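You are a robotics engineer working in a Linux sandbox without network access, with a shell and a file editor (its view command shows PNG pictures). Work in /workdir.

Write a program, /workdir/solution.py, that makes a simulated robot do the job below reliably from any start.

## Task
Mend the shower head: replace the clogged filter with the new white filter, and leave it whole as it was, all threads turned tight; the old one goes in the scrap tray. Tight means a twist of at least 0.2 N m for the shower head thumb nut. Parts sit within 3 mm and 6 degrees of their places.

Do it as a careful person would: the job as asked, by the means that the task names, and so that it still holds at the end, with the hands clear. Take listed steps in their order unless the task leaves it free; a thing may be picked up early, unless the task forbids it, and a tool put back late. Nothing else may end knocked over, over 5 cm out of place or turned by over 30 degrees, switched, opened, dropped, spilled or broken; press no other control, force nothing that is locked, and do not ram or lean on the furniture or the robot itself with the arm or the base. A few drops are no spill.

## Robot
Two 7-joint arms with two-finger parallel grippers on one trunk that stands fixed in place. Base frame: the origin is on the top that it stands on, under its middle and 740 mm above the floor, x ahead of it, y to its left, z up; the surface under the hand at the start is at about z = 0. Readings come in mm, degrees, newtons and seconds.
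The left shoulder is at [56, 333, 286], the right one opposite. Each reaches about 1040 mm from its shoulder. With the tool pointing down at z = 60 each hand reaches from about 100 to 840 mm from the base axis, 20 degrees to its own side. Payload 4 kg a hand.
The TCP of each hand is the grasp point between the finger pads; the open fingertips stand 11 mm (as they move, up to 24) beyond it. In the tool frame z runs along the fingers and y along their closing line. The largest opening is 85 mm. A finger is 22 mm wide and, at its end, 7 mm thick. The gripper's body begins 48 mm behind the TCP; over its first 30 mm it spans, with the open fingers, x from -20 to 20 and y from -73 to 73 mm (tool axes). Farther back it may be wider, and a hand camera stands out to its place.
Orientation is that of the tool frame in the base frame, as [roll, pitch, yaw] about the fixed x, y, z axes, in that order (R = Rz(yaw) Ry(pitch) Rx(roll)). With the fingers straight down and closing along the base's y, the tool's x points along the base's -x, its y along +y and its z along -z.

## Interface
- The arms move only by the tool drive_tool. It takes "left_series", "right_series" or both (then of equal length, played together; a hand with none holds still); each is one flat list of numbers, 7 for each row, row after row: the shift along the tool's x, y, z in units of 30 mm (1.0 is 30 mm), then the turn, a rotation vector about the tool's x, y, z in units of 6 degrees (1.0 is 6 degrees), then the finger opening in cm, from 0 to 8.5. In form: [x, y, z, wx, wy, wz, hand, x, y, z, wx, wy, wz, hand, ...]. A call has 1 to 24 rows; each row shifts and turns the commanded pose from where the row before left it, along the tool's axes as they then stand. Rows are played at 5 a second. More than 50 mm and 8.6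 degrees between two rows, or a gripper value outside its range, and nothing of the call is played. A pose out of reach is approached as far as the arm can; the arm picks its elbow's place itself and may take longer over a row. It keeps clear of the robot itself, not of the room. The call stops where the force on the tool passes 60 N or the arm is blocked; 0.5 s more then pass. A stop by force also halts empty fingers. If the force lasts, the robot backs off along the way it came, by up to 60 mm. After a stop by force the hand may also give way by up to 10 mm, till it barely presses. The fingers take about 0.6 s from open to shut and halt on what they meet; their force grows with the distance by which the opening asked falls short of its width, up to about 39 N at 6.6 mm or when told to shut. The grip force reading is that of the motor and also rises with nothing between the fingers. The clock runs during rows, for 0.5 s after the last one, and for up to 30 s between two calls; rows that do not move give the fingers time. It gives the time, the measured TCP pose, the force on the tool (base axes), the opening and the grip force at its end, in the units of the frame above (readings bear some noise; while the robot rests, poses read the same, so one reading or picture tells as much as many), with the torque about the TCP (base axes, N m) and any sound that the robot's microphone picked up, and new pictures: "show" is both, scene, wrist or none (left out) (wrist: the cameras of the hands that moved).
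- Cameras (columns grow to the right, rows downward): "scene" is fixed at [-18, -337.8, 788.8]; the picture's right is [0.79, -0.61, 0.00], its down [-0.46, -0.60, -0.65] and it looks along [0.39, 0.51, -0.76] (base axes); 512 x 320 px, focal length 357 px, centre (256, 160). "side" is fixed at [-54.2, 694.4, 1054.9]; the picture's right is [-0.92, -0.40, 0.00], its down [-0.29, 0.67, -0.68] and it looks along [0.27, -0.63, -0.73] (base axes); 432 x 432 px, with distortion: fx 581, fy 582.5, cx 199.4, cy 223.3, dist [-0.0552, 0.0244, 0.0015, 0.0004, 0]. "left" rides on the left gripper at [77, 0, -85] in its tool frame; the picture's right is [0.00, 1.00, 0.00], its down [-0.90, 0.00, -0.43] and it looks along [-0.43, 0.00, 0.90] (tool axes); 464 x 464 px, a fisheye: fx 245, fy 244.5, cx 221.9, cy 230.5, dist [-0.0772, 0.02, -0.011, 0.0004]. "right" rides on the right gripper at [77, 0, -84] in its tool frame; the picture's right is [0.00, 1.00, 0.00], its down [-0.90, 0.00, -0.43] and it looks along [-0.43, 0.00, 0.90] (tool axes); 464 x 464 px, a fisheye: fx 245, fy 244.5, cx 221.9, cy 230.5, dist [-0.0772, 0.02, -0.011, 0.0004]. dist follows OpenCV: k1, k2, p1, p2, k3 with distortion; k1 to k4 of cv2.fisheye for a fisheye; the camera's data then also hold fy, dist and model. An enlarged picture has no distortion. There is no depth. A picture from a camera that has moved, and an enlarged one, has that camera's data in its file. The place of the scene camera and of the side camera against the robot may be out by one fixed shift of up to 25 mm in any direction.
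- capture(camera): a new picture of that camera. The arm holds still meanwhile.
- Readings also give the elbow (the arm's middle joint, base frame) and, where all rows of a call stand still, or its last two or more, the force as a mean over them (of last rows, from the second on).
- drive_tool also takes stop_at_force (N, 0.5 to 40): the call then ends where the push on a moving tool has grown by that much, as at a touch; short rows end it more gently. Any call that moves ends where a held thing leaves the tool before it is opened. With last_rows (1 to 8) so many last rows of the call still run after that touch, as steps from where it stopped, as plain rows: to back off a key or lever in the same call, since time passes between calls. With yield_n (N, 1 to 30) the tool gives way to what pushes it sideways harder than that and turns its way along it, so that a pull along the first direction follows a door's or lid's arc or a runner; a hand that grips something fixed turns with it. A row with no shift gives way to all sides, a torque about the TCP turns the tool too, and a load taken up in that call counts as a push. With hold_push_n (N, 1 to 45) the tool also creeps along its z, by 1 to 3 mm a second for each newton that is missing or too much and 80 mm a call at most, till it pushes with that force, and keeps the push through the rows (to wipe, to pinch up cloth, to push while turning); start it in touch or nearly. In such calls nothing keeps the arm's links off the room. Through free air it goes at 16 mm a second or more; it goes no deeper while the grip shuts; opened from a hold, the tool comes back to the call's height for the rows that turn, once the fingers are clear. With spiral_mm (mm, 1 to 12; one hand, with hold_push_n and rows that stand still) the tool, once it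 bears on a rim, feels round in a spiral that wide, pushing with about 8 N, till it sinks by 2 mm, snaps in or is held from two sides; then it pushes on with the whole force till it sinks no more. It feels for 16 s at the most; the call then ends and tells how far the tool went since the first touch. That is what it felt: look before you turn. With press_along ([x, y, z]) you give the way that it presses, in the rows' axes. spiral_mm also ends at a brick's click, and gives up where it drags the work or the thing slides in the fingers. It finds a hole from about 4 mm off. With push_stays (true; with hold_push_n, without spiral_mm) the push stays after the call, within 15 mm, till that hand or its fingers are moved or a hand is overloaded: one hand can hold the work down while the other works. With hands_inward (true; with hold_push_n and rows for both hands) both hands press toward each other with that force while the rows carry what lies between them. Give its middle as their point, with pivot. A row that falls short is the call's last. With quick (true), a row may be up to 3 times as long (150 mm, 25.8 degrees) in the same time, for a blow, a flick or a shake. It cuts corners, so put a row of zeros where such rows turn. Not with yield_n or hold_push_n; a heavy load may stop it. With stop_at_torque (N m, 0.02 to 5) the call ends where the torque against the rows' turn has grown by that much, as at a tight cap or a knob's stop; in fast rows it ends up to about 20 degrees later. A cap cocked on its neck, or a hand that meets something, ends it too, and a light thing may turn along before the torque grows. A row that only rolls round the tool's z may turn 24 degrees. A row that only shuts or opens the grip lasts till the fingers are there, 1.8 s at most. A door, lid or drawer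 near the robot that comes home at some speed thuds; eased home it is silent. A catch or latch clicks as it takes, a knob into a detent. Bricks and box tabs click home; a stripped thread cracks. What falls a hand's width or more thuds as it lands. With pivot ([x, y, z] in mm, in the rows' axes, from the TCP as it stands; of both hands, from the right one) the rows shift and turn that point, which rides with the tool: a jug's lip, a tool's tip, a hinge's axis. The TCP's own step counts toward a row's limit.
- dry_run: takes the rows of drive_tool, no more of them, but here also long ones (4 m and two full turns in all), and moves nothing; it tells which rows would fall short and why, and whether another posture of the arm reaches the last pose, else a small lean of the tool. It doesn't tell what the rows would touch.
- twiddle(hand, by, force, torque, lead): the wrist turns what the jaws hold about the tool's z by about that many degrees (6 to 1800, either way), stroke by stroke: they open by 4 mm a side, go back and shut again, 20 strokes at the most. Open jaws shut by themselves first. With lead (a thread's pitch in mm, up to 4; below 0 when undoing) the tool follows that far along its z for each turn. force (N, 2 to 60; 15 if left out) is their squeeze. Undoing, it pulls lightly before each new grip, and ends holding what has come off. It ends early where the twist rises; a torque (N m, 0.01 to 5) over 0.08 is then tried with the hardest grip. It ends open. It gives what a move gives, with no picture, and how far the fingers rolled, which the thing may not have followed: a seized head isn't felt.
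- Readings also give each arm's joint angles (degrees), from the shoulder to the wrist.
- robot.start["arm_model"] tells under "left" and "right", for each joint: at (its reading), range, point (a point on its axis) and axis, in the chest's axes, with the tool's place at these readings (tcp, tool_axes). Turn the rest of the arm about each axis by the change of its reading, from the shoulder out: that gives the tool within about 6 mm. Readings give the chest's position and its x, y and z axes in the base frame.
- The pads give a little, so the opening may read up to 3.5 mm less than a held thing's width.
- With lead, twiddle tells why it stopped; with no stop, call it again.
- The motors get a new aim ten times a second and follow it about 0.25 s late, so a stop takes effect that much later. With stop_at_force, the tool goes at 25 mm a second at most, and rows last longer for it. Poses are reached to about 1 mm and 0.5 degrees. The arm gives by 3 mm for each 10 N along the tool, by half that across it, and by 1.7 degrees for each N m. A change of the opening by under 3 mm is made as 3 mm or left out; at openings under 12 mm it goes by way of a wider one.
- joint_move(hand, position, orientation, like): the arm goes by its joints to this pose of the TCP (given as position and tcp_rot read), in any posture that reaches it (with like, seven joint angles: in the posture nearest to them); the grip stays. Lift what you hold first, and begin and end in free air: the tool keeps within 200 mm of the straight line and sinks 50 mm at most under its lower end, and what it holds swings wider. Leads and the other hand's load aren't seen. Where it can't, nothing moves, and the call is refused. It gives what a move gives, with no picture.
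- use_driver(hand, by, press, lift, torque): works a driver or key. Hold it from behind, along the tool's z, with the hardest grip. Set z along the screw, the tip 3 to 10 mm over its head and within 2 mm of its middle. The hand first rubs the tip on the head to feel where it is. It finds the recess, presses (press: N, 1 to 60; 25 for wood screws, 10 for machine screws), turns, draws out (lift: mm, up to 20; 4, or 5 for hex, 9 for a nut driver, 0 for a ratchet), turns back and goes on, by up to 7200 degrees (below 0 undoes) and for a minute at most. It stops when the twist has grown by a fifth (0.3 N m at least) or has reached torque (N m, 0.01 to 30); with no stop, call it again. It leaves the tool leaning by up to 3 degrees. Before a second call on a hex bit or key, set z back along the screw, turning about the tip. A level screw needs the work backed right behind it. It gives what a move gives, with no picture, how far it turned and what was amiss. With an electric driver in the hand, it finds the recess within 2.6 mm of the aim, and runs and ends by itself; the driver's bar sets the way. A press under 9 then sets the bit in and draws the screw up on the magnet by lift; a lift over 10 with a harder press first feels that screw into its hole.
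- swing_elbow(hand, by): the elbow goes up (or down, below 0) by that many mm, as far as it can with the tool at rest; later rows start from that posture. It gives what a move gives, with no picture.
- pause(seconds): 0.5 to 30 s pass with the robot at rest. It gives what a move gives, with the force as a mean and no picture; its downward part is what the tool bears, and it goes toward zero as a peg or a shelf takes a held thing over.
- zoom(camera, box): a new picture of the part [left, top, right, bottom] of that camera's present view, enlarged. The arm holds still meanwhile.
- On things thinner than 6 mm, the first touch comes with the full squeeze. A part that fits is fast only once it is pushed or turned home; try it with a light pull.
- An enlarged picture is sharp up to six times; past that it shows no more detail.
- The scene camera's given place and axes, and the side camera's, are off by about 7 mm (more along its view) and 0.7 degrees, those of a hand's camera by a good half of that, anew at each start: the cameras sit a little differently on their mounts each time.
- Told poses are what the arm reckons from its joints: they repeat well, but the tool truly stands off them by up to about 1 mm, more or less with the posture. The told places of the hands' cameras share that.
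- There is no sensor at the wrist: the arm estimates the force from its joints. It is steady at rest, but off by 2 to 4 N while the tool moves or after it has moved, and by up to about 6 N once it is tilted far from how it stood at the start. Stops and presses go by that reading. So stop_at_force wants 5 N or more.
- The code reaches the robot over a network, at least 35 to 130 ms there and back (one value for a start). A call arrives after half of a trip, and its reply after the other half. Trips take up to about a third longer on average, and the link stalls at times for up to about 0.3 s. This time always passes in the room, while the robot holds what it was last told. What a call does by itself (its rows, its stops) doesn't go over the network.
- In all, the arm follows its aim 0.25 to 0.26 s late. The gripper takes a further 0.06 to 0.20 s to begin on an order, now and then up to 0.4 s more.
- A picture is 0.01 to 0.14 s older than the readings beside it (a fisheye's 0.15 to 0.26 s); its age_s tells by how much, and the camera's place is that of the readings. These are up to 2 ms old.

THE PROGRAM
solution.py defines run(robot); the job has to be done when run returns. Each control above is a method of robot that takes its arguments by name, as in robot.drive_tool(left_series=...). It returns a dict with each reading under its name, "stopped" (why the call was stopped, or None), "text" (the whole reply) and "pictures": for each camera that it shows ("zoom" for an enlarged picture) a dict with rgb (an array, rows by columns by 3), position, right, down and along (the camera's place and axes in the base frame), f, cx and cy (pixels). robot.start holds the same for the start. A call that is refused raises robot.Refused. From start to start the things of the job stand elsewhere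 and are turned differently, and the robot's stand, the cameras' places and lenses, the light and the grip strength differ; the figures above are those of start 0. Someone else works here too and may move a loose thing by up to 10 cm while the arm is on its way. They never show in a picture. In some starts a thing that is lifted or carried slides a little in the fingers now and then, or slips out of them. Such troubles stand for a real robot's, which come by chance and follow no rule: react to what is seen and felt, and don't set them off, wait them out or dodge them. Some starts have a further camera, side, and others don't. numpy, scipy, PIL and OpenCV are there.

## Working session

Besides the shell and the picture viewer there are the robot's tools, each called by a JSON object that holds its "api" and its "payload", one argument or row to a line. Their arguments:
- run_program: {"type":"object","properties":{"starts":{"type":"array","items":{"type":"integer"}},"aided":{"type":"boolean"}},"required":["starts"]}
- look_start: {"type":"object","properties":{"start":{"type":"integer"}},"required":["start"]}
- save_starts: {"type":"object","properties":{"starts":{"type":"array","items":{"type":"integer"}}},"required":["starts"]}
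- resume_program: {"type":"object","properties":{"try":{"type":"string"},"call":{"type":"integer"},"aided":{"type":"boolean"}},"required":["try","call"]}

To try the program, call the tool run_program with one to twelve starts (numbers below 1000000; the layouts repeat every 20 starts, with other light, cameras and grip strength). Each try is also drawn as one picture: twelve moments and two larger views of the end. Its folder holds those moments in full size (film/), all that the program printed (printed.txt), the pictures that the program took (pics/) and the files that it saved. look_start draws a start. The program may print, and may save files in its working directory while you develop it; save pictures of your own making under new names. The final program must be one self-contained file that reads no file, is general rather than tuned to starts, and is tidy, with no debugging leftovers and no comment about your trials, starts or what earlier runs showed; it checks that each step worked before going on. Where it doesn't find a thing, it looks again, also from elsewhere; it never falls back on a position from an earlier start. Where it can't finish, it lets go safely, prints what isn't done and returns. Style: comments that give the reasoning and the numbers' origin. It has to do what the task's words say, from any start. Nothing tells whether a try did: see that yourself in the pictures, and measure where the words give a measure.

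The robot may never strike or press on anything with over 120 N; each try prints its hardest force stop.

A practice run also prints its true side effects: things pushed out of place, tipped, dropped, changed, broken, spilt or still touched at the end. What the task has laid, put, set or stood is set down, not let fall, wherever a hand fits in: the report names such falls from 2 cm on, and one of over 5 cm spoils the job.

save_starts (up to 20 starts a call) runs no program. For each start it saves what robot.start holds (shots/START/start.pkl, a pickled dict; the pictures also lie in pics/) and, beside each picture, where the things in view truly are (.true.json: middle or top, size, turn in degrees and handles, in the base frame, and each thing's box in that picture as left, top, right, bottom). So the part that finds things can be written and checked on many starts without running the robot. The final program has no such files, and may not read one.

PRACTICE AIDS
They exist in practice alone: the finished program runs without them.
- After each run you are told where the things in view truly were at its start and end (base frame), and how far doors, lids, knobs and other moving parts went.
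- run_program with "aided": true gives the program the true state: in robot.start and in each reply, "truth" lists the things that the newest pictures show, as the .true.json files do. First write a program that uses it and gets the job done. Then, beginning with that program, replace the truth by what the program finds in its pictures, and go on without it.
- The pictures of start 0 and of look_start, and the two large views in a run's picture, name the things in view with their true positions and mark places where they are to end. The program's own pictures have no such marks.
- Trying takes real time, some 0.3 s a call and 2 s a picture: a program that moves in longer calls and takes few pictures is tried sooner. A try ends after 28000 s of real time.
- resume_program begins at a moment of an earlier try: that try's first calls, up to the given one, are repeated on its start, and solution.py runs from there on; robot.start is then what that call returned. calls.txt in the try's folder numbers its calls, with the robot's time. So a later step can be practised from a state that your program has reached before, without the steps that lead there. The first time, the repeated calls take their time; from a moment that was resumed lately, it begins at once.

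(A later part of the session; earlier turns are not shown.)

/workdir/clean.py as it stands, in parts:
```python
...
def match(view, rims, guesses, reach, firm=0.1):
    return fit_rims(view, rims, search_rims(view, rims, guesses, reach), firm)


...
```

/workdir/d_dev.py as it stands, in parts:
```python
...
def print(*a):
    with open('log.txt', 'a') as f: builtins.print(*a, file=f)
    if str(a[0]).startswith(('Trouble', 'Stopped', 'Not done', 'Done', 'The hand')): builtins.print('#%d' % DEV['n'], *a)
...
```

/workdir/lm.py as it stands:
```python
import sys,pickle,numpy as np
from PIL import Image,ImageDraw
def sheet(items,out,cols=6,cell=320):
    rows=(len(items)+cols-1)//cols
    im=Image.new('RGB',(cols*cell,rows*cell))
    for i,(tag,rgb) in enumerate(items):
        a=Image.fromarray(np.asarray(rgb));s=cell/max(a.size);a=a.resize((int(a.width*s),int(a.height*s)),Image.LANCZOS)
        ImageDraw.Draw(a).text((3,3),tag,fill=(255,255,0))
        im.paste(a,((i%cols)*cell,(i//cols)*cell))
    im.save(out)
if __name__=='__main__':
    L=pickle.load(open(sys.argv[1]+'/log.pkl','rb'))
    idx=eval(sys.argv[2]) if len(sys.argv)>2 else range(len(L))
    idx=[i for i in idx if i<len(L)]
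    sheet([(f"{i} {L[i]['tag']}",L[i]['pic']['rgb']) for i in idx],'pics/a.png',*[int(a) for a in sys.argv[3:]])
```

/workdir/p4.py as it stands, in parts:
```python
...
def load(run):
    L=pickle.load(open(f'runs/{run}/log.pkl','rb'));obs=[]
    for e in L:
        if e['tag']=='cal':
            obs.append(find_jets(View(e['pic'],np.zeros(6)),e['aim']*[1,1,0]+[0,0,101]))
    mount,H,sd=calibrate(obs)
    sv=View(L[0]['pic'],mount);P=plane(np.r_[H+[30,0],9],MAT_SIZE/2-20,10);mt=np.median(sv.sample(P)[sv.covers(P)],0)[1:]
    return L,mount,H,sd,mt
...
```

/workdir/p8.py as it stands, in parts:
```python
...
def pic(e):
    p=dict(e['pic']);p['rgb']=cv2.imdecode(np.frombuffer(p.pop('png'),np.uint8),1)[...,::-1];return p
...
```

```bash
cd /workdir && cat > lg2.py <<'EOF'
import sys,re
run,a,b,name=sys.argv[1],int(sys.argv[2]),int(sys.argv[3]),sys.argv[4]
n=0;last=None
for l in open(f'runs/{run}/log.txt'):
    m=re.match(r'  #(\d+) ',l)
    if m: n=int(m[1])
    if not a<=n<=b: continue
    if 'truth:' in l:
        if name=='all': print(l.rstrip()[:400]);continue
        m=re.search(name+r' \[[^|]*',l);s=m and m[0]
        if s!=last: print('      truth:',s)
        last=s;continue
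    if re.search(r'fit\[\d+\] rest',l) and 'rest' in l and len(sys.argv)<6 and prev_fit==l.split()[0]+'x': continue
    if 'fit[' in l and ' rest' in l and len(sys.argv)<6:
        # keep only the rough fit
        if '>travel' in prevline and 'yaw 0 ' not in prevline.replace('yaw -0 ','yaw 0 '): continue
    prev_fit=''
    if l.startswith('  #'): prevline=l
    print(re.sub(r' g \d+| Mz \S+','',l.rstrip())[:200])
EOF
sed -i 's/^n=0;last=None/n=0;last=None;prev_fit=prevline=""/' lg2.py
python3 lg2.py 017_start20 45 95 all
```

```text
  #45 t407 locate>travel at [430.4, 49.8, 170.1] aim [431.  50. 170.] yaw 0 w 52.0 F [-1.5, 0.4, -0.5]   q [ 68  35  48  96 -29  62 -11]
    fit[13] flow limiter [431.32  49.14  20.01   0.11  -0.09] sup 1.00 lead 114
  #47 t409 drop>fetch at [430.5, 50.1, 170.2] aim [430.7   49.9  170.05] yaw 0 w 48.0 F [-1.5, 0.3, -0.4]
  #48 t414 drop>fetch at [431.1, 49.6, 64.5] aim [431.3  49.1  64.7] yaw 0 w 48.0 F [-0.6, 0.8, 0.2]
    fit[14] flow limiter [430.88  48.87  20.18   0.1   -0.19] sup 1.00 lead 114
  #50 t416 drop>fetch at [430.2, 49.2, 34.4] aim [430.9  48.9  34.7] yaw 0 w 48.0 F [-1.5, -0.6, 1.0]
  #51 t417 fetch>settle at [431.2, 48.1, 34.7] aim [431.2  48.7  34.9] yaw 0 w 48.0 F [-1.4, -0.6, 0.3]
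  #52 t418 fetch>settle at [431.4, 49.8, 34.8] aim [430.9  49.2  34.8] yaw 0 w 48.0 F [-1.2, -0.9, 0.5]
  #53 t419 fetch>settle at [430.2, 48.7, 34.8] aim [430.6  48.6  34.7] yaw -0 w 48.0 F [-0.9, 1.1, 0.2]
  #54 t420 fetch>shut_on at [430.3, 48.7, 34.8] aim [430.4   48.65  34.75] yaw -0 w 30.0 F [-0.7, 1.1, 0.0]
  #55 t422 drop>fetch at [430.9, 48.6, 50.1] aim [430.4  48.7  49.7] yaw -0 w 30.0 F [-2.2, 1.4, -0.2]
      truth: white filter [449.0, 380.0] z[9.0, 21.0] tilt0 | flow limiter [431.0, 49.0] z[24.0, 35.0] tilt0 | swirl wheel [401.0, 310.0] z[9.0, 20.0] tilt0 | spray face [441.0, 160.0] z[9.0, 49.0] tilt0 | thumb nut [390.0, 230.0] z[9.0, 23.0] tilt0 | clogged filter [312.0, -170.0] z[13.0, 25.0] tilt0 | body [330.0, 110.0] z[9.0, 112.0] tilt0 | scrap tray [310.0, -170.0] z[9.0, 31.0] tilt0
    fit[15] flow limiter [431.23  48.39  35.42  -0.2   -0.15] sup 0.87 lead 84
  #57 t424 drop>travel at [424.1, 64.0, 169.9] aim [424.4  64.6 170. ] yaw -0 w 30.0 F [-2.2, 0.2, 0.6]   q [ 68  33  49  99 -28  61  -9]
  #58 t426 body>drop at [318.0, 120.2, 169.5] aim [318.1 120.2 170. ] yaw 0 w 41.6 F [-0.4, -1.3, 2.2]  ['heard: thud']
  #59 t428 drop>take_posture at [317.5, 119.6, 330.7] aim [318.1 120.2 330. ] yaw 0 w 41.6 F [-1.5, 1.4, 1.0]   q [ 92   4  57 100  -3  78 -35]
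  #60 t431 drop>take_posture at [330.3, 39.5, 329.9] aim [318.1 120.2 330. ] yaw 0 w 41.6 F [-2.9, -2.4, 1.6]   q [ 59  12  16  89  -3  79 -44]
      truth: white filter [449.0, 380.0] z[9.0, 21.0] tilt0 | flow limiter [426.0, 114.0] z[9.0, 20.0] tilt0 | swirl wheel [401.0, 310.0] z[9.0, 20.0] tilt0 | spray face [441.0, 160.0] z[9.0, 49.0] tilt0 | thumb nut [390.0, 230.0] z[9.0, 23.0] tilt0 | clogged filter [312.0, -170.0] z[13.0, 25.0] tilt0 | body [330.0, 110.0] z[9.0, 112.0] tilt0 | scrap tray [310.0, -170.0] z[9.0, 31.0] tilt0
  #62 t434 examine>travel at [431.3, 49.1, 170.1] aim [431.3  49.1 170. ] yaw -0 w 41.6 F [-1.6, -0.9, 1.3]   q [ 47  29  15  95  -9  57 -29]
    fit[17] rest8 [454.99  27.35  22.32 -19.11  98.64] sup 0.23 lead -56
  #64 t440 surveys>travel at [329.6, 40.2, 330.2] aim [330.  40. 330.] yaw -0 w 41.6 F [-0.3, -0.2, 0.1]   q [ 58  12  14  89  -3  80 -44]
  #66 t443 examine>travel at [425.9, 114.2, 170.2] aim [426. 114. 170.] yaw -0 w 41.6 F [-1.9, 0.2, 0.7]   q [ 43  25  18 103  -9  54 -22]
    fit[19] rest8 [425.07 113.46  14.9    5.26  16.67] sup 1.00 lead 90
  #68 t448 examine>travel at [423.9, 114.0, 169.8] aim [423.5 114.  170. ] yaw -42 w 41.6 F [-1.3, -0.9, 2.1]   q [ 19  25 -17 103   9  53   2]
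  #70 t450 examine>travel at [423.3, 114.1, 169.8] aim [423.5 114.  170. ] yaw 48 w 41.6 F [0.1, 1.7, -0.1]   q [ 66  31  52 104 -28  59 -51]
    REST flow limiter [426.23 113.11  14.4 ] up [ 0.   -0.01  1.  ] sup 0.90
  #72 t452 locate>travel at [426.5, 113.2, 170.2] aim [426.2 113.1 170. ] yaw 0 w 41.6 F [-2.6, 0.8, -1.1]   q [ 38  24  10 103  -5  53 -26]
    fit[22] flow limiter [426.24 113.21  20.45   0.17   0.06] sup 1.00 lead 114
  #74 t454 body>fetch at [426.3, 113.1, 170.0] aim [426.35 113.15 170.1 ] yaw 0 w 47.6 F [-2.6, 0.7, -1.0]
  #75 t459 body>fetch at [425.4, 112.7, 69.9] aim [426.2 113.2  65.2] yaw -0 w 48.4 F [-4.9, -0.8, 11.5]
    fit[23] flow limiter [426.31 113.16  20.28   0.13  -0.12] sup 1.00 lead 114
  #77 t460 body>fetch at [426.5, 113.6, 68.5] aim [426.3 113.2  35.2] yaw 0 w 49.2 F [-1.3, -1.1, 2.3] STOP stopped in row 4 (left hand): the force on the tool changed by as much as was asked; the com
  #78 t461 let_go>release at [426.5, 112.8, 69.2] aim [426.5 113.6  68.5] yaw 0 w 48.8 F [-1.0, -1.2, 3.2]
  #79 t463 let_go>release at [425.6, 112.8, 170.0] aim [426.5 113.6 170. ] yaw 0 w 48.4 F [-2.1, 0.9, -0.2]
  #80 t465 body>take_posture at [426.4, 113.9, 329.9] aim [426.  113.2 330. ] yaw 0 w 48.4 F [-0.2, 1.4, 0.8]   q [ 37  16  10  84  -3  81 -28]
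  #81 t467 body>take_posture at [329.8, 40.1, 330.1] aim [426.  113.2 330. ] yaw 0 w 48.4 F [-1.0, -0.3, 1.0]   q [ 59  12  15  89  -3  80 -44]
  #82 t469 examine>travel at [426.5, 113.4, 169.3] aim [426.2 113.2 170. ] yaw 0 w 48.4 F [-1.2, -1.4, 1.4]   q [ 42  25  17 103  -8  54 -22]
      truth: white filter [449.0, 380.0] z[9.0, 21.0] tilt0 | flow limiter [426.0, 114.0] z[9.0, 20.0] tilt0 | swirl wheel [401.0, 310.0] z[9.0, 20.0] tilt0 | spray face [444.0, 163.0] z[9.0, 49.0] tilt0 | thumb nut [390.0, 230.0] z[9.0, 23.0] tilt0 | clogged filter [312.0, -170.0] z[13.0, 25.0] tilt0 | body [330.0, 110.0] z[9.0, 112.0] tilt0 | scrap tray [310.0, -170.0] z[9.0, 31.0] tilt0
    fit[24] rest8 [425.5  113.42  17.72   0.07   3.79] sup 0.78 lead 58
  #84 t475 examine>travel at [425.3, 113.6, 170.1] aim [425.1 113.4 170. ] yaw -42 w 48.4 F [-1.0, -0.8, 1.1]   q [ 19  26 -16 102   9  53   3]
  #86 t477 examine>travel at [425.3, 113.2, 170.5] aim [425.1 113.4 170. ] yaw 48 w 48.4 F [-1.4, 0.9, 0.2]   q [ 66  31  53 104 -29  59 -50]
    REST flow limiter [426.21 113.23  14.71] up [0. 0. 1.] sup 0.96
  #88 t479 locate>travel at [426.1, 112.2, 170.0] aim [426.2 113.2 170. ] yaw -0 w 48.4 F [-1.5, 1.0, 0.0]   q [ 42  25  16 103  -8  53 -22]
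    fit[27] flow limiter [426.16 113.28  20.28   0.16  -0.03] sup 1.00 lead 114
  #90 t480 body>fetch at [426.0, 112.2, 169.9] aim [426.15 112.7  170.  ] yaw -0 w 48.4 F [-1.6, 1.0, -0.1]
  #91 t485 body>fetch at [426.1, 113.3, 69.7] aim [426.2 113.3  65. ] yaw 0 w 49.2 F [-3.8, 0.9, 9.0]
    fit[28] flow limiter [426.12 113.27  20.2    0.23   0.02] sup 1.00 lead 114
  #93 t486 body>fetch at [426.1, 113.8, 68.9] aim [426.1 113.3  35. ] yaw 0 w 48.0 F [-1.9, -1.6, 2.5] STOP stopped in row 4 (left hand): the force on the tool changed by as much as was asked; the com
  #94 t488 let_go>release at [425.9, 114.2, 70.8] aim [426.1 113.8  68.9] yaw 0 w 48.8 F [-3.4, 0.8, 7.9]
  #95 t490 let_go>release at [427.4, 114.5, 169.3] aim [426.1 113.8 170. ] yaw 0 w 48.0 F [-2.5, -1.0, 0.8]
```

```bash
cd /workdir && python3 lg2.py 017_start20 258 326 "spray face"
```

```text
  #258 t806 drop>take_posture at [287.1, 202.0, 330.5] aim [287.6 201.6 330. ] yaw 0 w 68.0 F [-2.7, 0.4, 0.9]   q [ 26  -6  -3 108   0  78 -29]
  #259 t808 drop>take_posture at [329.9, 39.8, 330.1] aim [287.6 201.6 330. ] yaw 0 w 68.0 F [-2.1, 0.2, 0.8]   q [ 60  12  16  89  -3  79 -43]
      truth: spray face [277.0, 199.0] z[9.0, 49.0] tilt180 
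  #261 t811 examine>travel at [445.7, 163.8, 170.3] aim [445.9 163.2 170. ] yaw 0 w 68.0 F [-0.8, -2.5, -0.2]   q [ 37  24  19 104 -10  53 -14]
    fit[68] rest28 [423.03 120.92  51.29  58.29  19.81] sup 0.28 lead -78
  #263 t822 surveys>travel at [330.3, 39.9, 329.3] aim [330.  40. 330.] yaw -0 w 68.0 F [-3.3, 1.3, 1.2]   q [ 58  12  14  89  -3  79 -44]
  #265 t825 examine>travel at [329.5, 110.8, 169.5] aim [330. 110. 170.] yaw 0 w 68.0 F [-3.6, 1.4, 1.6]   q [ 50  16  14 117  -5  48 -34]
    fit[70] rest28 [329.28 108.78  58.61   8.08  17.44] sup 0.72 lead 69
  #267 t836 examine>travel at [323.5, 111.6, 170.0] aim [323.3 111.5 170. ] yaw 165 w 68.0 F [-2.3, 0.8, -0.2]   q [-13  48 -88 116  51  72 100]
  #269 t838 examine>travel at [323.2, 111.6, 170.8] aim [323.3 111.5 170. ] yaw -105 w 68.0 F [0.0, -0.9, 1.2]   q [ 21  17 -24 116   9  48  55]
    REST spray face [331.22 112.04  36.19] up [-0.   -0.1   0.99] sup 0.32
  #271 t843 examine>travel at [309.7, -232.4, 170.2] aim [ 310. -232.  170.] yaw -0 w 68.0 F [-1.2, 0.8, 0.4]   q [ 81  51  36  59 -28  78 -50]
    fit[73] rest28 [ 306.62 -203.42   42.51   -3.54   27.24] sup 0.34 lead -54
  #273 t853 examine>travel at [250.3, -149.6, 171.0] aim [ 250. -150.  170.] yaw 0 w 68.0 F [-2.1, 0.5, -0.2]   q [ 91  38  39  85 -26  65 -47]
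    fit[74] rest28 [ 247.75 -141.45   54.78    2.34    3.53] sup 0.17 lead -111
  #275 t864 locate_fallen>travel at [329.8, 108.7, 170.2] aim [329.9 108.7 170. ] yaw 0 w 68.0 F [-2.9, 2.1, 0.9]   q [ 74  19  45 118 -18  50 -19]
    fit[75] spray face [329.21 108.57 101.05   0.5   -1.28] sup 0.23 lead -89
  #277 t868 surveys>travel at [329.6, -160.7, 328.3] aim [ 330. -160.  330.] yaw -0 w 68.0 F [-0.8, 0.4, 2.4]   q [ 79  39  42  53 -25  96 -46]
  #279 t872 examine>travel at [338.5, 66.0, 170.2] aim [338.  66. 170.] yaw 0 w 68.0 F [-2.7, -1.2, 1.1]   q [ 77  24  45 111 -21  54 -21]
    fit[77] rest28 [339.99  72.95  37.55  92.28  -0.57] sup 0.66 lead 56
  #281 t882 examine>travel at [340.0, 93.2, 170.6] aim [340.1  92.9 170. ] yaw -102 w 68.0 F [-1.8, -1.1, 0.8]   q [ 11  23 -38 112  18  51  44]
  #283 t884 examine>travel at [340.3, 92.3, 170.2] aim [340.1  92.9 170. ] yaw -12 w 68.0 F [-0.9, 0.6, 0.5]   q [ 64  19  31 114 -13  50 -14]
    REST spray face [337.65  89.2   48.6 ] up [-0. -1.  0.] sup 0.24
  #285 t888 examine>travel at [247.6, -184.1, 169.4] aim [ 248. -184.  170.] yaw 0 w 68.0 F [-0.3, 0.3, 1.3]   q [ 85  40  28  77 -19  67 -56]
    fit[80] rest28 [ 255.15 -197.81   81.56   -3.79  -16.43] sup 0.15 lead -121
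  #287 t897 examine>travel at [316.5, -163.6, 169.6] aim [ 316. -164.  170.] yaw 0 w 68.0 F [-3.3, -0.9, 0.8]   q [ 78  42  29  75 -20  68 -48]
    fit[81] rest28 [ 292.09 -180.     54.87   -1.57  -62.53] sup 0.53 lead 12
  #289 t908 examine>travel at [310.3, -179.9, 169.6] aim [ 309.8 -180.4  170. ] yaw -139 w 68.0 F [-2.1, -0.5, 0.0]   q [ 35  60 -71  70  55  85  40]
  #291 t910 examine>travel at [309.5, -181.3, 170.6] aim [ 309.8 -180.4  170. ] yaw -49 w 68.0 F [-1.2, -1.0, 0.0]   q [ 62  42  -4  71   3  68 -17]
    REST spray face [ 321.4  -190.01   31.8 ] up [-0.01 -0.03  1.  ] sup 0.24
  #293 t914 locate_fallen>travel at [329.4, 109.3, 169.6] aim [329.9 108.7 170. ] yaw 0 w 68.0 F [-1.7, -0.3, 1.7]   q [ 59  16  25 117  -9  48 -29]
    fit[84] spray face [328.74 108.44 101.12   0.49  -1.36] sup 0.22 lead -91
  #295 t918 surveys>travel at [330.1, 260.7, 330.3] aim [330. 260. 330.] yaw 0 w 68.0 F [-1.0, -1.4, 1.5]   q [ 55  -6  37 107   4  78 -19]
  #297 t920 examine>travel at [330.4, 107.8, 169.2] aim [330. 108. 170.] yaw 0 w 68.0 F [-1.0, 1.0, 1.6]   q [ 60  17  27 117 -10  49 -28]
    fit[86] rest28 [329.66 109.12  54.66   4.17  29.48] sup 0.68 lead 58
  #299 t933 examine>travel at [320.2, 110.7, 169.9] aim [319.8 110.5 170. ] yaw 165 w 68.0 F [-0.5, -0.6, -1.0]   q [-12  47 -88 116  51  71  99]
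  #301 t935 examine>travel at [319.7, 110.4, 169.5] aim [319.8 110.5 170. ] yaw -105 w 68.0 F [-0.8, 0.2, -0.2]   q [ 22  17 -23 117   9  48  55]
    REST spray face [323.08 112.56  34.19] up [ 0.43 -0.08  0.9 ] sup 0.18
  #303 t940 examine>travel at [251.3, -151.6, 169.7] aim [ 252. -152.  170.] yaw -0 w 68.0 F [-1.6, 0.2, 0.7]   q [ 94  40  44  85 -29  67 -45]
    fit[89] rest28 [ 239.5  -149.25   35.63   14.82   15.73] sup 0.30 lead -61
  #305 t949 examine>travel at [312.0, -214.0, 169.7] aim [ 312. -214.  170.] yaw -0 w 68.0 F [-1.7, -0.2, 0.4]   q [ 84  50  41  64 -31  77 -46]
    fit[90] rest28 [ 304.7  -220.86   39.25   89.17   -0.58] sup 0.60 lead 23
  #307 t960 examine>travel at [305.5, -201.1, 169.9] aim [ 304.8 -200.9  170. ] yaw -140 w 68.0 F [-3.1, -0.6, 0.5]   q [ 41  56 -59  66  46  81  46]
  #309 t963 examine>travel at [304.5, -201.3, 170.0] aim [ 304.8 -200.9  170. ] yaw -50 w 68.0 F [-2.2, 0.3, 1.9]   q [ 69  44   9  67  -6  70 -11]
    REST spray face [ 302.94 -202.45   45.31] up [-0.01 -1.   -0.02] sup 0.36
  #311 t967 locate_fallen>travel at [329.7, 108.7, 170.2] aim [329.9 108.7 170. ] yaw 0 w 68.0 F [-2.9, -0.6, 0.8]   q [ 60  17  26 117 -10  49 -29]
    fit[93] spray face [329.21 108.54 101.37   0.61  -1.26] sup 0.22 lead -93
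  #313 t970 surveys>travel at [430.1, 100.8, 330.0] aim [430. 100. 330.] yaw 0 w 68.0 F [-3.2, -0.2, 0.1]   q [ 54  18  31  82  -9  82 -22]
  #315 t972 examine>travel at [327.6, 109.1, 170.0] aim [328. 110. 170.] yaw 0 w 68.0 F [-1.9, -0.4, 1.8]   q [ 62  16  29 117 -10  48 -28]
    fit[95] rest28 [329.43 109.34  57.72  -8.28  19.05] sup 0.74 lead 74
  #317 t984 examine>travel at [323.2, 106.1, 170.4] aim [322.9 106.5 170. ] yaw 165 w 68.0 F [-1.8, 0.8, 1.5]   q [-12  54 -94 115  55  78  94]
  #319 t986 examine>travel at [323.5, 106.7, 170.2] aim [322.9 106.5 170. ] yaw -105 w 68.0 F [-0.7, 0.8, 2.2]   q [ 15  18 -32 116  13  48  51]
    REST spray face [325.51 107.08  38.46] up [0.25 0.1  0.96] sup 0.25
  #321 t991 examine>travel at [213.9, -122.1, 169.5] aim [ 214. -122.  170.] yaw -0 w 68.0 F [-0.7, -0.8, -0.6]   q [ 99  35  44  93 -27  62 -47]
    fit[98] rest28 [ 240.73 -157.47   50.42   89.93   -0.31] sup 0.28 lead -76
  #323 t1000 examine>travel at [175.9, -89.9, 169.9] aim [176. -90. 170.] yaw -0 w 68.0 F [-0.8, 0.0, -0.2]   q [105  30  45 102 -25  58 -51]
    fit[99] rest28 [182.76 -90.62  56.1    4.46  14.25] sup 0.02 lead -142
  #325 t1012 locate_fallen>travel at [329.3, 109.4, 169.5] aim [329.9 108.7 170. ] yaw 0 w 68.0 F [-0.8, -0.1, 2.9]   q [ 78  20  50 118 -20  51 -17]
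    fit[100] spray face [328.92 108.73 100.77   0.39  -1.44] sup 0.23 lead -89
```

```bash
cd /workdir && python3 lg2.py 017_start20 554 622 "flow limiter" | cut -c1-150 | grep -v "locate_fallen\|fit.*flow lim" | head -50; python3 lg2.py 017_start20 711 797 "swirl wheel" | cut -c1-150| grep -v "locate_fallen\|fit.*swirl" | head -60;  python3 lg2.py 017_start20 870 880 "swirl wheel"
cat > p22.py <<'EOF'
from p8 import *
from lm import sheet
L=pickle.load(open(f'runs/{sys.argv[1]}/log.pkl','rb'))
ns=eval(sys.argv[2])
sheet([('%d'%e['n'],pic(e)['rgb']) for e in L if e['n'] in ns],'pics/a.png',int(sys.argv[3]) if len(sys.argv)>3 else 4,464)
EOF
python3 p22.py 017_start20 "(264,278,296,314,556,713)" 3
```

```text
  #554 t1554 drop>take_posture at [336.6, 90.8, 330.3] aim [338.   90.2 330. ] yaw -0 w 41.6 F [-2.1, 1.5, 1.7]   q [ 51   8  12  94  -1  78 -39]
  #555 t1555 drop>take_posture at [330.1, 39.6, 330.4] aim [338.   90.2 330. ] yaw 0 w 41.6 F [-1.9, 1.4, 1.2]   q [ 59  12  16  89  -3  80 -44]
      truth: flow limiter [318.0, 195.0] z[4.0, 43.0] tilt51 
  #557 t1558 examine>travel at [428.6, 111.7, 168.4] aim [428.7 112.6 170. ] yaw 0 w 41.6 F [-3.3, -2.5, 1.6]   q [ 42  25  16 103  -9  53 -22]
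    fit[200] rest8 [449.42  84.09  26.21   6.57 -74.57] sup 0.07 lead -90
  #559 t1564 surveys>travel at [329.8, 41.3, 330.4] aim [330.  40. 330.] yaw 0 w 41.6 F [-2.4, 1.1, -0.1]   q [ 57  12  13  89  -3  79 -44]
  #561 t1567 examine>travel at [310.2, 192.3, 169.3] aim [310. 192. 170.] yaw 0 w 41.6 F [-3.1, -1.1, 1.4]   q [ 44   8  18 127  -4  45 -24]
    fit[202] rest8 [321.31 194.59  33.95  -3.76  14.25] sup 0.92 lead 76
  #563 t1572 examine>travel at [319.9, 194.0, 169.5] aim [320.  194.2 170. ] yaw 15 w 41.6 F [-2.5, 0.6, 1.8]   q [ 54  10  31 126  -8  45 -33]
  #565 t1574 examine>travel at [320.6, 193.8, 169.8] aim [320.  194.2 170. ] yaw 105 w 41.6 F [-2.4, -1.4, 1.1]   q [ 92  36  95 127 -41  64 -79]
    REST flow limiter [316.27 195.65  25.35] up [0.35 0.09 0.93] sup 0.39
  #567 t1578 examine>travel at [420.0, 29.2, 169.6] aim [420.  30. 170.] yaw -0 w 41.6 F [-1.4, -1.4, 1.6]   q [ 51  30  17  94 -10  58 -31]
    fit[205] rest8 [409.05  30.16  -7.86   0.25   3.87] sup 0.79 lead 60
  #569 t1584 examine>travel at [409.1, 30.5, 169.6] aim [408.7  30.2 170. ] yaw -90 w 41.6 F [-3.4, -0.6, 1.4]   q [ 10  38 -50  94  32  63  21]
  #571 t1586 examine>travel at [408.3, 30.1, 170.3] aim [408.7  30.2 170. ] yaw 0 w 41.6 F [-2.5, -0.6, 1.6]   q [ 54  29  20  97 -11  56 -30]
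    fit[207] rest9 [411.78  30.37   4.08   0.63  -2.45] sup 0.10 lead -100
    fit[207] rest9 [411.34  29.77  -5.88   1.09   0.06] sup 0.72 lead 56
    fit[207] rest9 [410.77  37.57   8.63   4.6    2.22] sup 0.14 lead -90
    fit[207] rest9 [408.71  37.67   6.31   3.76   6.13] sup 0.19 lead -77
    REST flow limiter [411.33  29.88 -11.38] up [ 0.   -0.02  1.  ] sup 0.41
    colour fails flow limiter
  #575 t1592 surveys>travel at [330.2, -159.7, 330.1] aim [ 330. -160.  330.] yaw 0 w 41.6 F [-2.8, -0.7, 1.8]   q [ 68  36  16  53  -9  92 -56]
  #577 t1596 examine>travel at [326.3, 188.5, 169.6] aim [326. 188. 170.] yaw 0 w 41.6 F [-0.1, -1.4, -0.6]   q [ 46  11  22 125  -6  46 -21]
    fit[210] rest8 [322.22 194.18  35.19  -2.75  17.08] sup 0.94 lead 78
  #579 t1601 examine>travel at [320.5, 193.1, 169.9] aim [320.6 193.9 170. ] yaw 15 w 41.6 F [-0.6, -0.5, 1.0]   q [ 57  10  34 126  -8  46 -32]
  #581 t1603 examine>travel at [320.2, 193.6, 170.1] aim [320.6 193.9 170. ] yaw 105 w 41.6 F [-1.7, -0.9, 1.8]   q [ 91  38  97 127 -42  65 -78]
    REST flow limiter [317.03 193.88  19.84] up [-0.21  0.27  0.94] sup 0.50
  #583 t1606 examine>travel at [306.1, 202.7, 170.4] aim [306. 202. 170.] yaw -0 w 41.6 F [-2.3, -1.0, 1.8]   q [ 43   7  18 128  -3  45 -23]
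    fit[213] rest8 [320.55 195.69  33.93  -5.87  13.14] sup 0.93 lead 79
  #585 t1610 examine>travel at [319.7, 194.8, 169.1] aim [319.3 195.1 170. ] yaw 15 w 41.6 F [-4.3, 1.3, 2.1]   q [ 51  10  27 126  -6  46 -35]
  #587 t1613 examine>travel at [319.2, 194.8, 169.6] aim [319.3 195.1 170. ] yaw 105 w 41.6 F [-3.0, -0.1, -0.5]   q [ 92  33  92 127 -38  61 -83]
    REST flow limiter [317.97 197.11  34.4 ] up [0.06 0.22 0.97] sup 0.41
    colour fails flow limiter
  #591 t1619 surveys>travel at [329.9, 260.7, 330.5] aim [330. 260. 330.] yaw -0 w 41.6 F [-0.3, -0.4, 0.9]   q [ 44  -5  27 107   2  78 -17]
  #593 t1621 examine>travel at [314.5, 203.7, 169.9] aim [314. 204. 170.] yaw 0 w 41.6 F [-3.0, -1.1, 1.0]   q [ 50   9  28 127  -6  45 -19]
    fit[218] rest8 [321.54 194.95  34.55  -4.92  14.  ] sup 0.88 lead 70
  #595 t1626 examine>travel at [320.0, 194.1, 169.9] aim [320.2 194.5 170. ] yaw 15 w 41.6 F [-3.3, -0.4, -0.1]   q [ 59  10  36 126  -9  46 -32]
  #597 t1629 examine>travel at [320.4, 194.5, 169.9] aim [320.2 194.5 170. ] yaw 105 w 41.6 F [-3.1, -1.4, 1.7]   q [ 92  32  91 127 -38  60 -84]
    REST flow limiter [317.82 197.24  35.13] up [0.05 0.22 0.97] sup 0.40
    colour fails flow limiter
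  #601 t1635 surveys>travel at [430.3, 100.8, 330.0] aim [430. 100. 330.] yaw 0 w 41.6 F [-2.3, -0.4, 0.7]   q [ 43  17  15  82  -4  81 -27]
  #603 t1638 examine>travel at [327.7, 196.0, 170.4] aim [328. 196. 170.] yaw 0 w 41.6 F [-5.2, 0.3, 0.0]   q [ 39  10  15 124  -4  46 -21]
    fit[223] rest8 [322.51 194.6   35.35   0.93  15.66] sup 0.91 lead 75
  #605 t1642 examine>travel at [320.8, 194.2, 170.2] aim [321.  194.7 170. ] yaw 15 w 41.6 F [-1.3, -2.2, 1.4]   q [ 52  10  28 126  -6  46 -35]
  #607 t1644 examine>travel at [320.9, 194.6, 170.2] aim [321.  194.7 170. ] yaw 105 w 41.6 F [-3.1, -1.7, 1.5]   q [ 91  34  93 127 -39  62 -82]
    REST flow limiter [316.54 197.71  30.49] up [ 0.27 -0.02  0.96] sup 0.43
  #609 t1647 examine>travel at [308.0, 204.0, 170.0] aim [308. 204. 170.] yaw -0 w 41.6 F [-2.7, -1.6, 1.1]   q [ 49   8  25 128  -4  45 -21]
    fit[226] rest8 [320.28 195.08  32.96  -4.4   10.67] sup 0.92 lead 75
  #611 t1652 examine>travel at [319.6, 194.4, 169.7] aim [319.3 194.7 170. ] yaw 15 w 41.6 F [-1.8, 0.9, 0.3]   q [ 55  10  32 126  -7  46 -34]
  #613 t1654 examine>travel at [319.4, 194.6, 170.4] aim [319.3 194.7 170. ] yaw 105 w 41.6 F [-2.5, -0.6, 1.2]   q [ 92  37  96 127 -41  64 -79]
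  #711 t1816 drop>take_posture at [367.0, 141.0, 330.1] aim [367.3 140.9 330. ] yaw 0 w 52.4 F [-1.6, 0.4, 1.9]   q [ 49   7  20  95  -2  78 -29]
  #712 t1817 drop>take_posture at [329.6, 39.4, 329.6] aim [367.3 140.9 330. ] yaw 0 w 52.4 F [-2.3, 0.6, 1.8]   q [ 58  12  14  89  -3  79 -44]
      truth: swirl wheel [332.0, 172.0] z[1.0, 57.0] tilt90 
  #714 t1820 examine>travel at [400.3, 311.3, 170.0] aim [399.7 310.7 170. ] yaw 0 w 52.4 F [-2.7, -1.0, 1.8]   q [ 26  16  28 118 -10  48   8]
    fit[270] rest9 [420.05 318.81  30.93  -5.58 -75.94] sup 0.07 lead -92
  #716 t1828 surveys>travel at [329.7, 39.6, 329.8] aim [330.  40. 330.] yaw -0 w 52.4 F [-1.4, 0.9, 0.2]   q [ 56  12  11  89  -2  80 -44]
  #718 t1831 examine>travel at [330.2, 173.2, 170.2] aim [330. 172. 170.] yaw -0 w 52.4 F [-2.8, -0.6, 0.8]   q [ 42  12  15 122  -4  46 -25]
    fit[272] rest9 [313.85 195.87  12.69   3.22  15.87] sup 0.85 lead 65
  #720 t1836 examine>travel at [312.2, 196.6, 170.5] aim [312.3 196.2 170. ] yaw 15 w 52.4 F [-2.6, -1.9, 0.4]   q [ 53   9  28 127  -6  45 -35]
  #722 t1838 examine>travel at [312.4, 195.5, 169.6] aim [312.3 196.2 170. ] yaw 105 w 52.4 F [-2.8, 1.4, 0.9]   q [ 93  31  93 128 -37  60 -84]
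    REST swirl wheel [318.73 189.26   2.98] up [0.24 0.05 0.97] sup 0.34
  #724 t1841 examine>travel at [335.9, 103.9, 170.1] aim [336. 104. 170.] yaw 0 w 52.4 F [-3.6, -1.3, 0.8]   q [ 60  18  27 116 -10  49 -28]
    fit[275] rest9 [299.95 116.71  -4.2  -89.58  12.66] sup 0.81 lead 27
  #726 t1848 examine>travel at [299.1, 112.1, 169.8] aim [299.2 111.3 170. ] yaw 165 w 52.4 F [-2.2, -2.0, 2.4]   q [-12  49 -92 119  52  73  93]
  #728 t1850 examine>travel at [299.3, 110.6, 170.0] aim [299.2 111.3 170. ] yaw -105 w 52.4 F [-2.7, -0.2, 0.4]   q [ 19  16 -29 119  10  48  52]
    REST swirl wheel [295.13 114.37  -1.76] up [0.14 0.99 0.01] sup 0.16
  #730 t1853 examine>travel at [336.3, 128.1, 170.1] aim [336. 128. 170.] yaw -0 w 52.4 F [-3.3, 1.8, 1.8]   q [ 76  20  52 119 -20  51 -13]
    fit[278] rest9 [296.19 108.55  -5.95 -85.4  -19.82] sup 0.58 lead 16
  #732 t1860 examine>travel at [297.6, 103.6, 169.3] aim [297.4 103.2 170. ] yaw 165 w 52.4 F [-3.0, -2.0, 1.8]   q [-10  50 -92 118  53  74  91]
  #734 t1862 examine>travel at [297.3, 102.8, 170.5] aim [297.4 103.2 170. ] yaw -105 w 52.4 F [-4.4, -0.1, -0.1]   q [ 19  16 -30 119  11  48  50]
    REST swirl wheel [306.75  98.29  -3.3 ] up [-0.21  0.97 -0.12] sup 0.16
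    colour fails swirl wheel
  #738 t1870 surveys>travel at [329.5, -160.1, 330.0] aim [ 330. -160.  330.] yaw -0 w 52.4 F [-2.2, -1.0, 1.1]   q [ 80  39  46  53 -27  96 -45]
  #740 t1873 examine>travel at [337.6, 178.5, 170.4] aim [338. 178. 170.] yaw 0 w 52.4 F [-2.4, -2.6, 2.2]   q [ 71  16  53 123 -17  49  -8]
    fit[283] rest9 [314.66 196.08  13.6    1.74  17.99] sup 0.84 lead 66
  #742 t1878 examine>travel at [313.8, 196.2, 169.8] aim [313.  196.2 170. ] yaw 15 w 52.4 F [-3.1, -0.5, 2.1]   q [ 80  13  63 128 -16  47 -21]
  #744 t1880 examine>travel at [313.3, 196.0, 169.8] aim [313.  196.2 170. ] yaw 105 w 52.4 F [-0.6, -0.9, -0.8]   q [ 93  39  99 128 -42  66 -76]
    REST swirl wheel [318.98 187.6   -0.5 ] up [0.36 0.12 0.92] sup 0.40
  #746 t1885 examine>travel at [246.0, -154.4, 169.9] aim [ 246. -154.  170.] yaw 0 w 52.4 F [-2.6, 0.2, 2.3]   q [ 78  36  15  83 -10  62 -61]
    fit[286] rest9 [ 264.11 -137.65   14.54   -3.36  -81.99] sup 0.74 lead 21
  #748 t1892 examine>travel at [269.8, -137.1, 170.0] aim [ 269.6 -137.9  170. ] yaw -149 w 52.4 F [-4.3, -0.1, 1.3]   q [ 34  50 -63  83  46  74  48]
  #750 t1894 examine>travel at [269.6, -138.5, 169.3] aim [ 269.6 -137.9  170. ] yaw -59 w 52.4 F [-2.8, -1.3, 2.6]   q [69 34  5 85 -3 61 -4]
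    REST swirl wheel [ 271.3  -139.4    22.51] up [-0.99  0.01  0.17] sup 0.48
    colour fails swirl wheel
  #754 t1901 surveys>travel at [330.4, 260.1, 329.6] aim [330. 260. 330.] yaw 0 w 52.4 F [-1.2, -0.4, 0.9]   q [ 90 -14  62 107  12  79 -30]
  #756 t1904 examine>travel at [330.2, 165.9, 169.2] aim [330. 166. 170.] yaw 0 w 52.4 F [-3.8, -0.9, 0.8]   q [ 82  20  66 123 -24  51  -3]
    fit[291] rest9 [324.95 186.69  55.11  97.93 -52.02] sup 0.65 lead 13
  #758 t1908 examine>travel at [326.9, 191.0, 169.9] aim [327.4 191.2 170. ] yaw 15 w 52.4 F [-1.7, -2.9, 1.7]   q [ 85  20  73 126 -25  51 -11]
  #760 t1910 examine>travel at [327.8, 191.5, 170.9] aim [327.4 191.2 170. ] yaw 105 w 52.4 F [-3.0, -1.4, 1.1]   q [ 90  44 101 126 -46  72 -72]
    REST swirl wheel [330.2  192.7   61.86] up [-0.39 -0.75 -0.53] sup 0.34
  #762 t1913 examine>travel at [267.8, 196.1, 169.7] aim [268. 196. 170.] yaw -0 w 52.4 F [-1.5, -0.5, 2.0]   q [ 52   4  21 133  -2  44 -30]
    fit[294] rest9 [280.08 190.58  52.43  84.01 -73.88] sup 0.66 lead 13
  #764 t1918 examine>travel at [283.3, 194.5, 169.6] aim [283.5 194.4 170. ] yaw 15 w 52.4 F [-5.2, 0.0, 1.8]   q [ 58   6  30 131  -4  44 -40]
  #766 t1920 examine>travel at [283.9, 193.9, 169.9] aim [283.5 194.4 170. ] yaw 105 w 52.4 F [-2.7, -0.4, -0.1]   q [ 102   18   87  132  -24   50 -1
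    REST swirl wheel [280.69 199.94  62.79] up [-0.63 -0.67 -0.39] sup 0.42
  #768 t1924 examine>travel at [328.1, 109.1, 169.5] aim [328. 110. 170.] yaw -0 w 52.4 F [-2.2, -2.0, 1.6]   q [ 56  16  20 117  -7  48 -31]
    fit[297] rest9 [308.95 107.34  42.03  98.95  -2.65] sup 0.84 lead 29
  #770 t1931 examine>travel at [309.0, 113.7, 170.6] aim [309.1 112.8 170. ] yaw 165 w 52.4 F [-1.1, 0.1, 0.4]   q [-13  43 -85 118  48  67 101]
  #772 t1933 examine>travel at [308.9, 112.2, 170.5] aim [309.1 112.8 170. ] yaw -105 w 52.4 F [-3.4, -0.4, -0.3]   q [ 24  15 -20 118   7  48  56]
    REST swirl wheel [309.49 109.98  40.08] up [ 0.06 -0.98 -0.21] sup 0.19
    colour fails swirl wheel
  #776 t1939 surveys>travel at [431.1, 100.6, 330.2] aim [430. 100. 330.] yaw 0 w 52.4 F [-2.5, -0.9, 1.1]   q [ 72  25  64  83 -23  86  -9]
  #778 t1941 examine>travel at [327.4, 171.9, 169.8] aim [328. 172. 170.] yaw 0 w 52.4 F [-3.9, 0.1, 1.1]   q [ 82  19  65 124 -22  50  -3]
    fit[302] rest9 [314.67 196.66  13.23   4.46  15.83] sup 0.83 lead 64
  #780 t1946 examine>travel at [312.9, 197.2, 169.9] aim [313.2 197.1 170. ] yaw 15 w 52.4 F [-3.0, 0.2, -1.2]   q [ 88  18  75 128 -23  49 -14]
  #782 t1948 examine>travel at [314.0, 196.7, 170.1] aim [313.2 197.1 170. ] yaw 105 w 52.4 F [-2.3, 0.3, 1.7]   q [ 91  42 102 128 -45  70 -72]
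    REST swirl wheel [319.31 190.16   6.68] up [ 0.21 -0.02  0.98] sup 0.34
  #784 t1951 examine>travel at [329.8, 111.8, 169.7] aim [330. 112. 170.] yaw -0 w 52.4 F [-4.2, 0.5, 0.1]   q [ 58  16  23 117  -8  48 -30]
    fit[305] rest9 [311.96 111.77  48.67 -96.51  -1.78] sup 0.88 lead 33
  #786 t1959 examine>travel at [312.1, 106.7, 169.9] aim [312.1 106.3 170. ] yaw 165 w 52.4 F [-1.5, 0.0, -1.8]   q [-12  47 -88 117  50  70  98]
  #870 t2120 examine>travel at [312.5, 196.3, 170.2] aim [312.2 196.4 170. ] yaw 105 w 52.4 F [-3.2, -1.2, 1.0]   q [ 168  -10  140  128    9   45 -139]
    REST swirl wheel [318.47 189.76   5.89] up [-0.  0.  1.] sup 0.34
  #872 t2123 examine>travel at [328.2, 108.0, 170.5] aim [328. 108. 170.] yaw 0 w 52.4 F [-2.1, -1.3, -0.3]   q [163 -42  95 118  47  66 -90]
    fit[347] rest9 [308.65 106.08  42.9   93.74  -1.36] sup 0.86 lead 31
  #874 t2131 examine>travel at [308.8, 111.9, 170.2] aim [308.7 111.6 170. ] yaw 165 w 52.4 F [-2.0, 0.1, 0.3]   q [173 -76  63 121  63 104  75]
  #876 t2134 examine>travel at [308.4, 111.5, 170.0] aim [308.7 111.6 170. ] yaw -105 w 52.4 F [-2.7, -0.8, -0.3]   q [163 -36  99 121  42  60  19]
    REST swirl wheel [313.45 110.63  40.19] up [-0.02 -1.    0.09] sup 0.22
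  #878 t2137 examine>travel at [294.8, 49.5, 170.8] aim [ 246. -158.  170.] yaw 0 w 52.4 F [-0.8, 1.3, -0.6]  ['left hand out of reach, approached as far as the arm can: row 8 (row 8: joint 1 at its e
  #879 t2138 let_go>release at [294.9, 49.6, 170.9] aim [294.8  49.5 170.8] yaw 0 w 52.4 F [-0.9, 1.4, -0.7]
  #880 t2139 let_go>release at [296.6, 49.5, 171.7] aim [294.8  49.5 170.8] yaw 0 w 52.4 F [-0.2, 1.5, -0.6]
```

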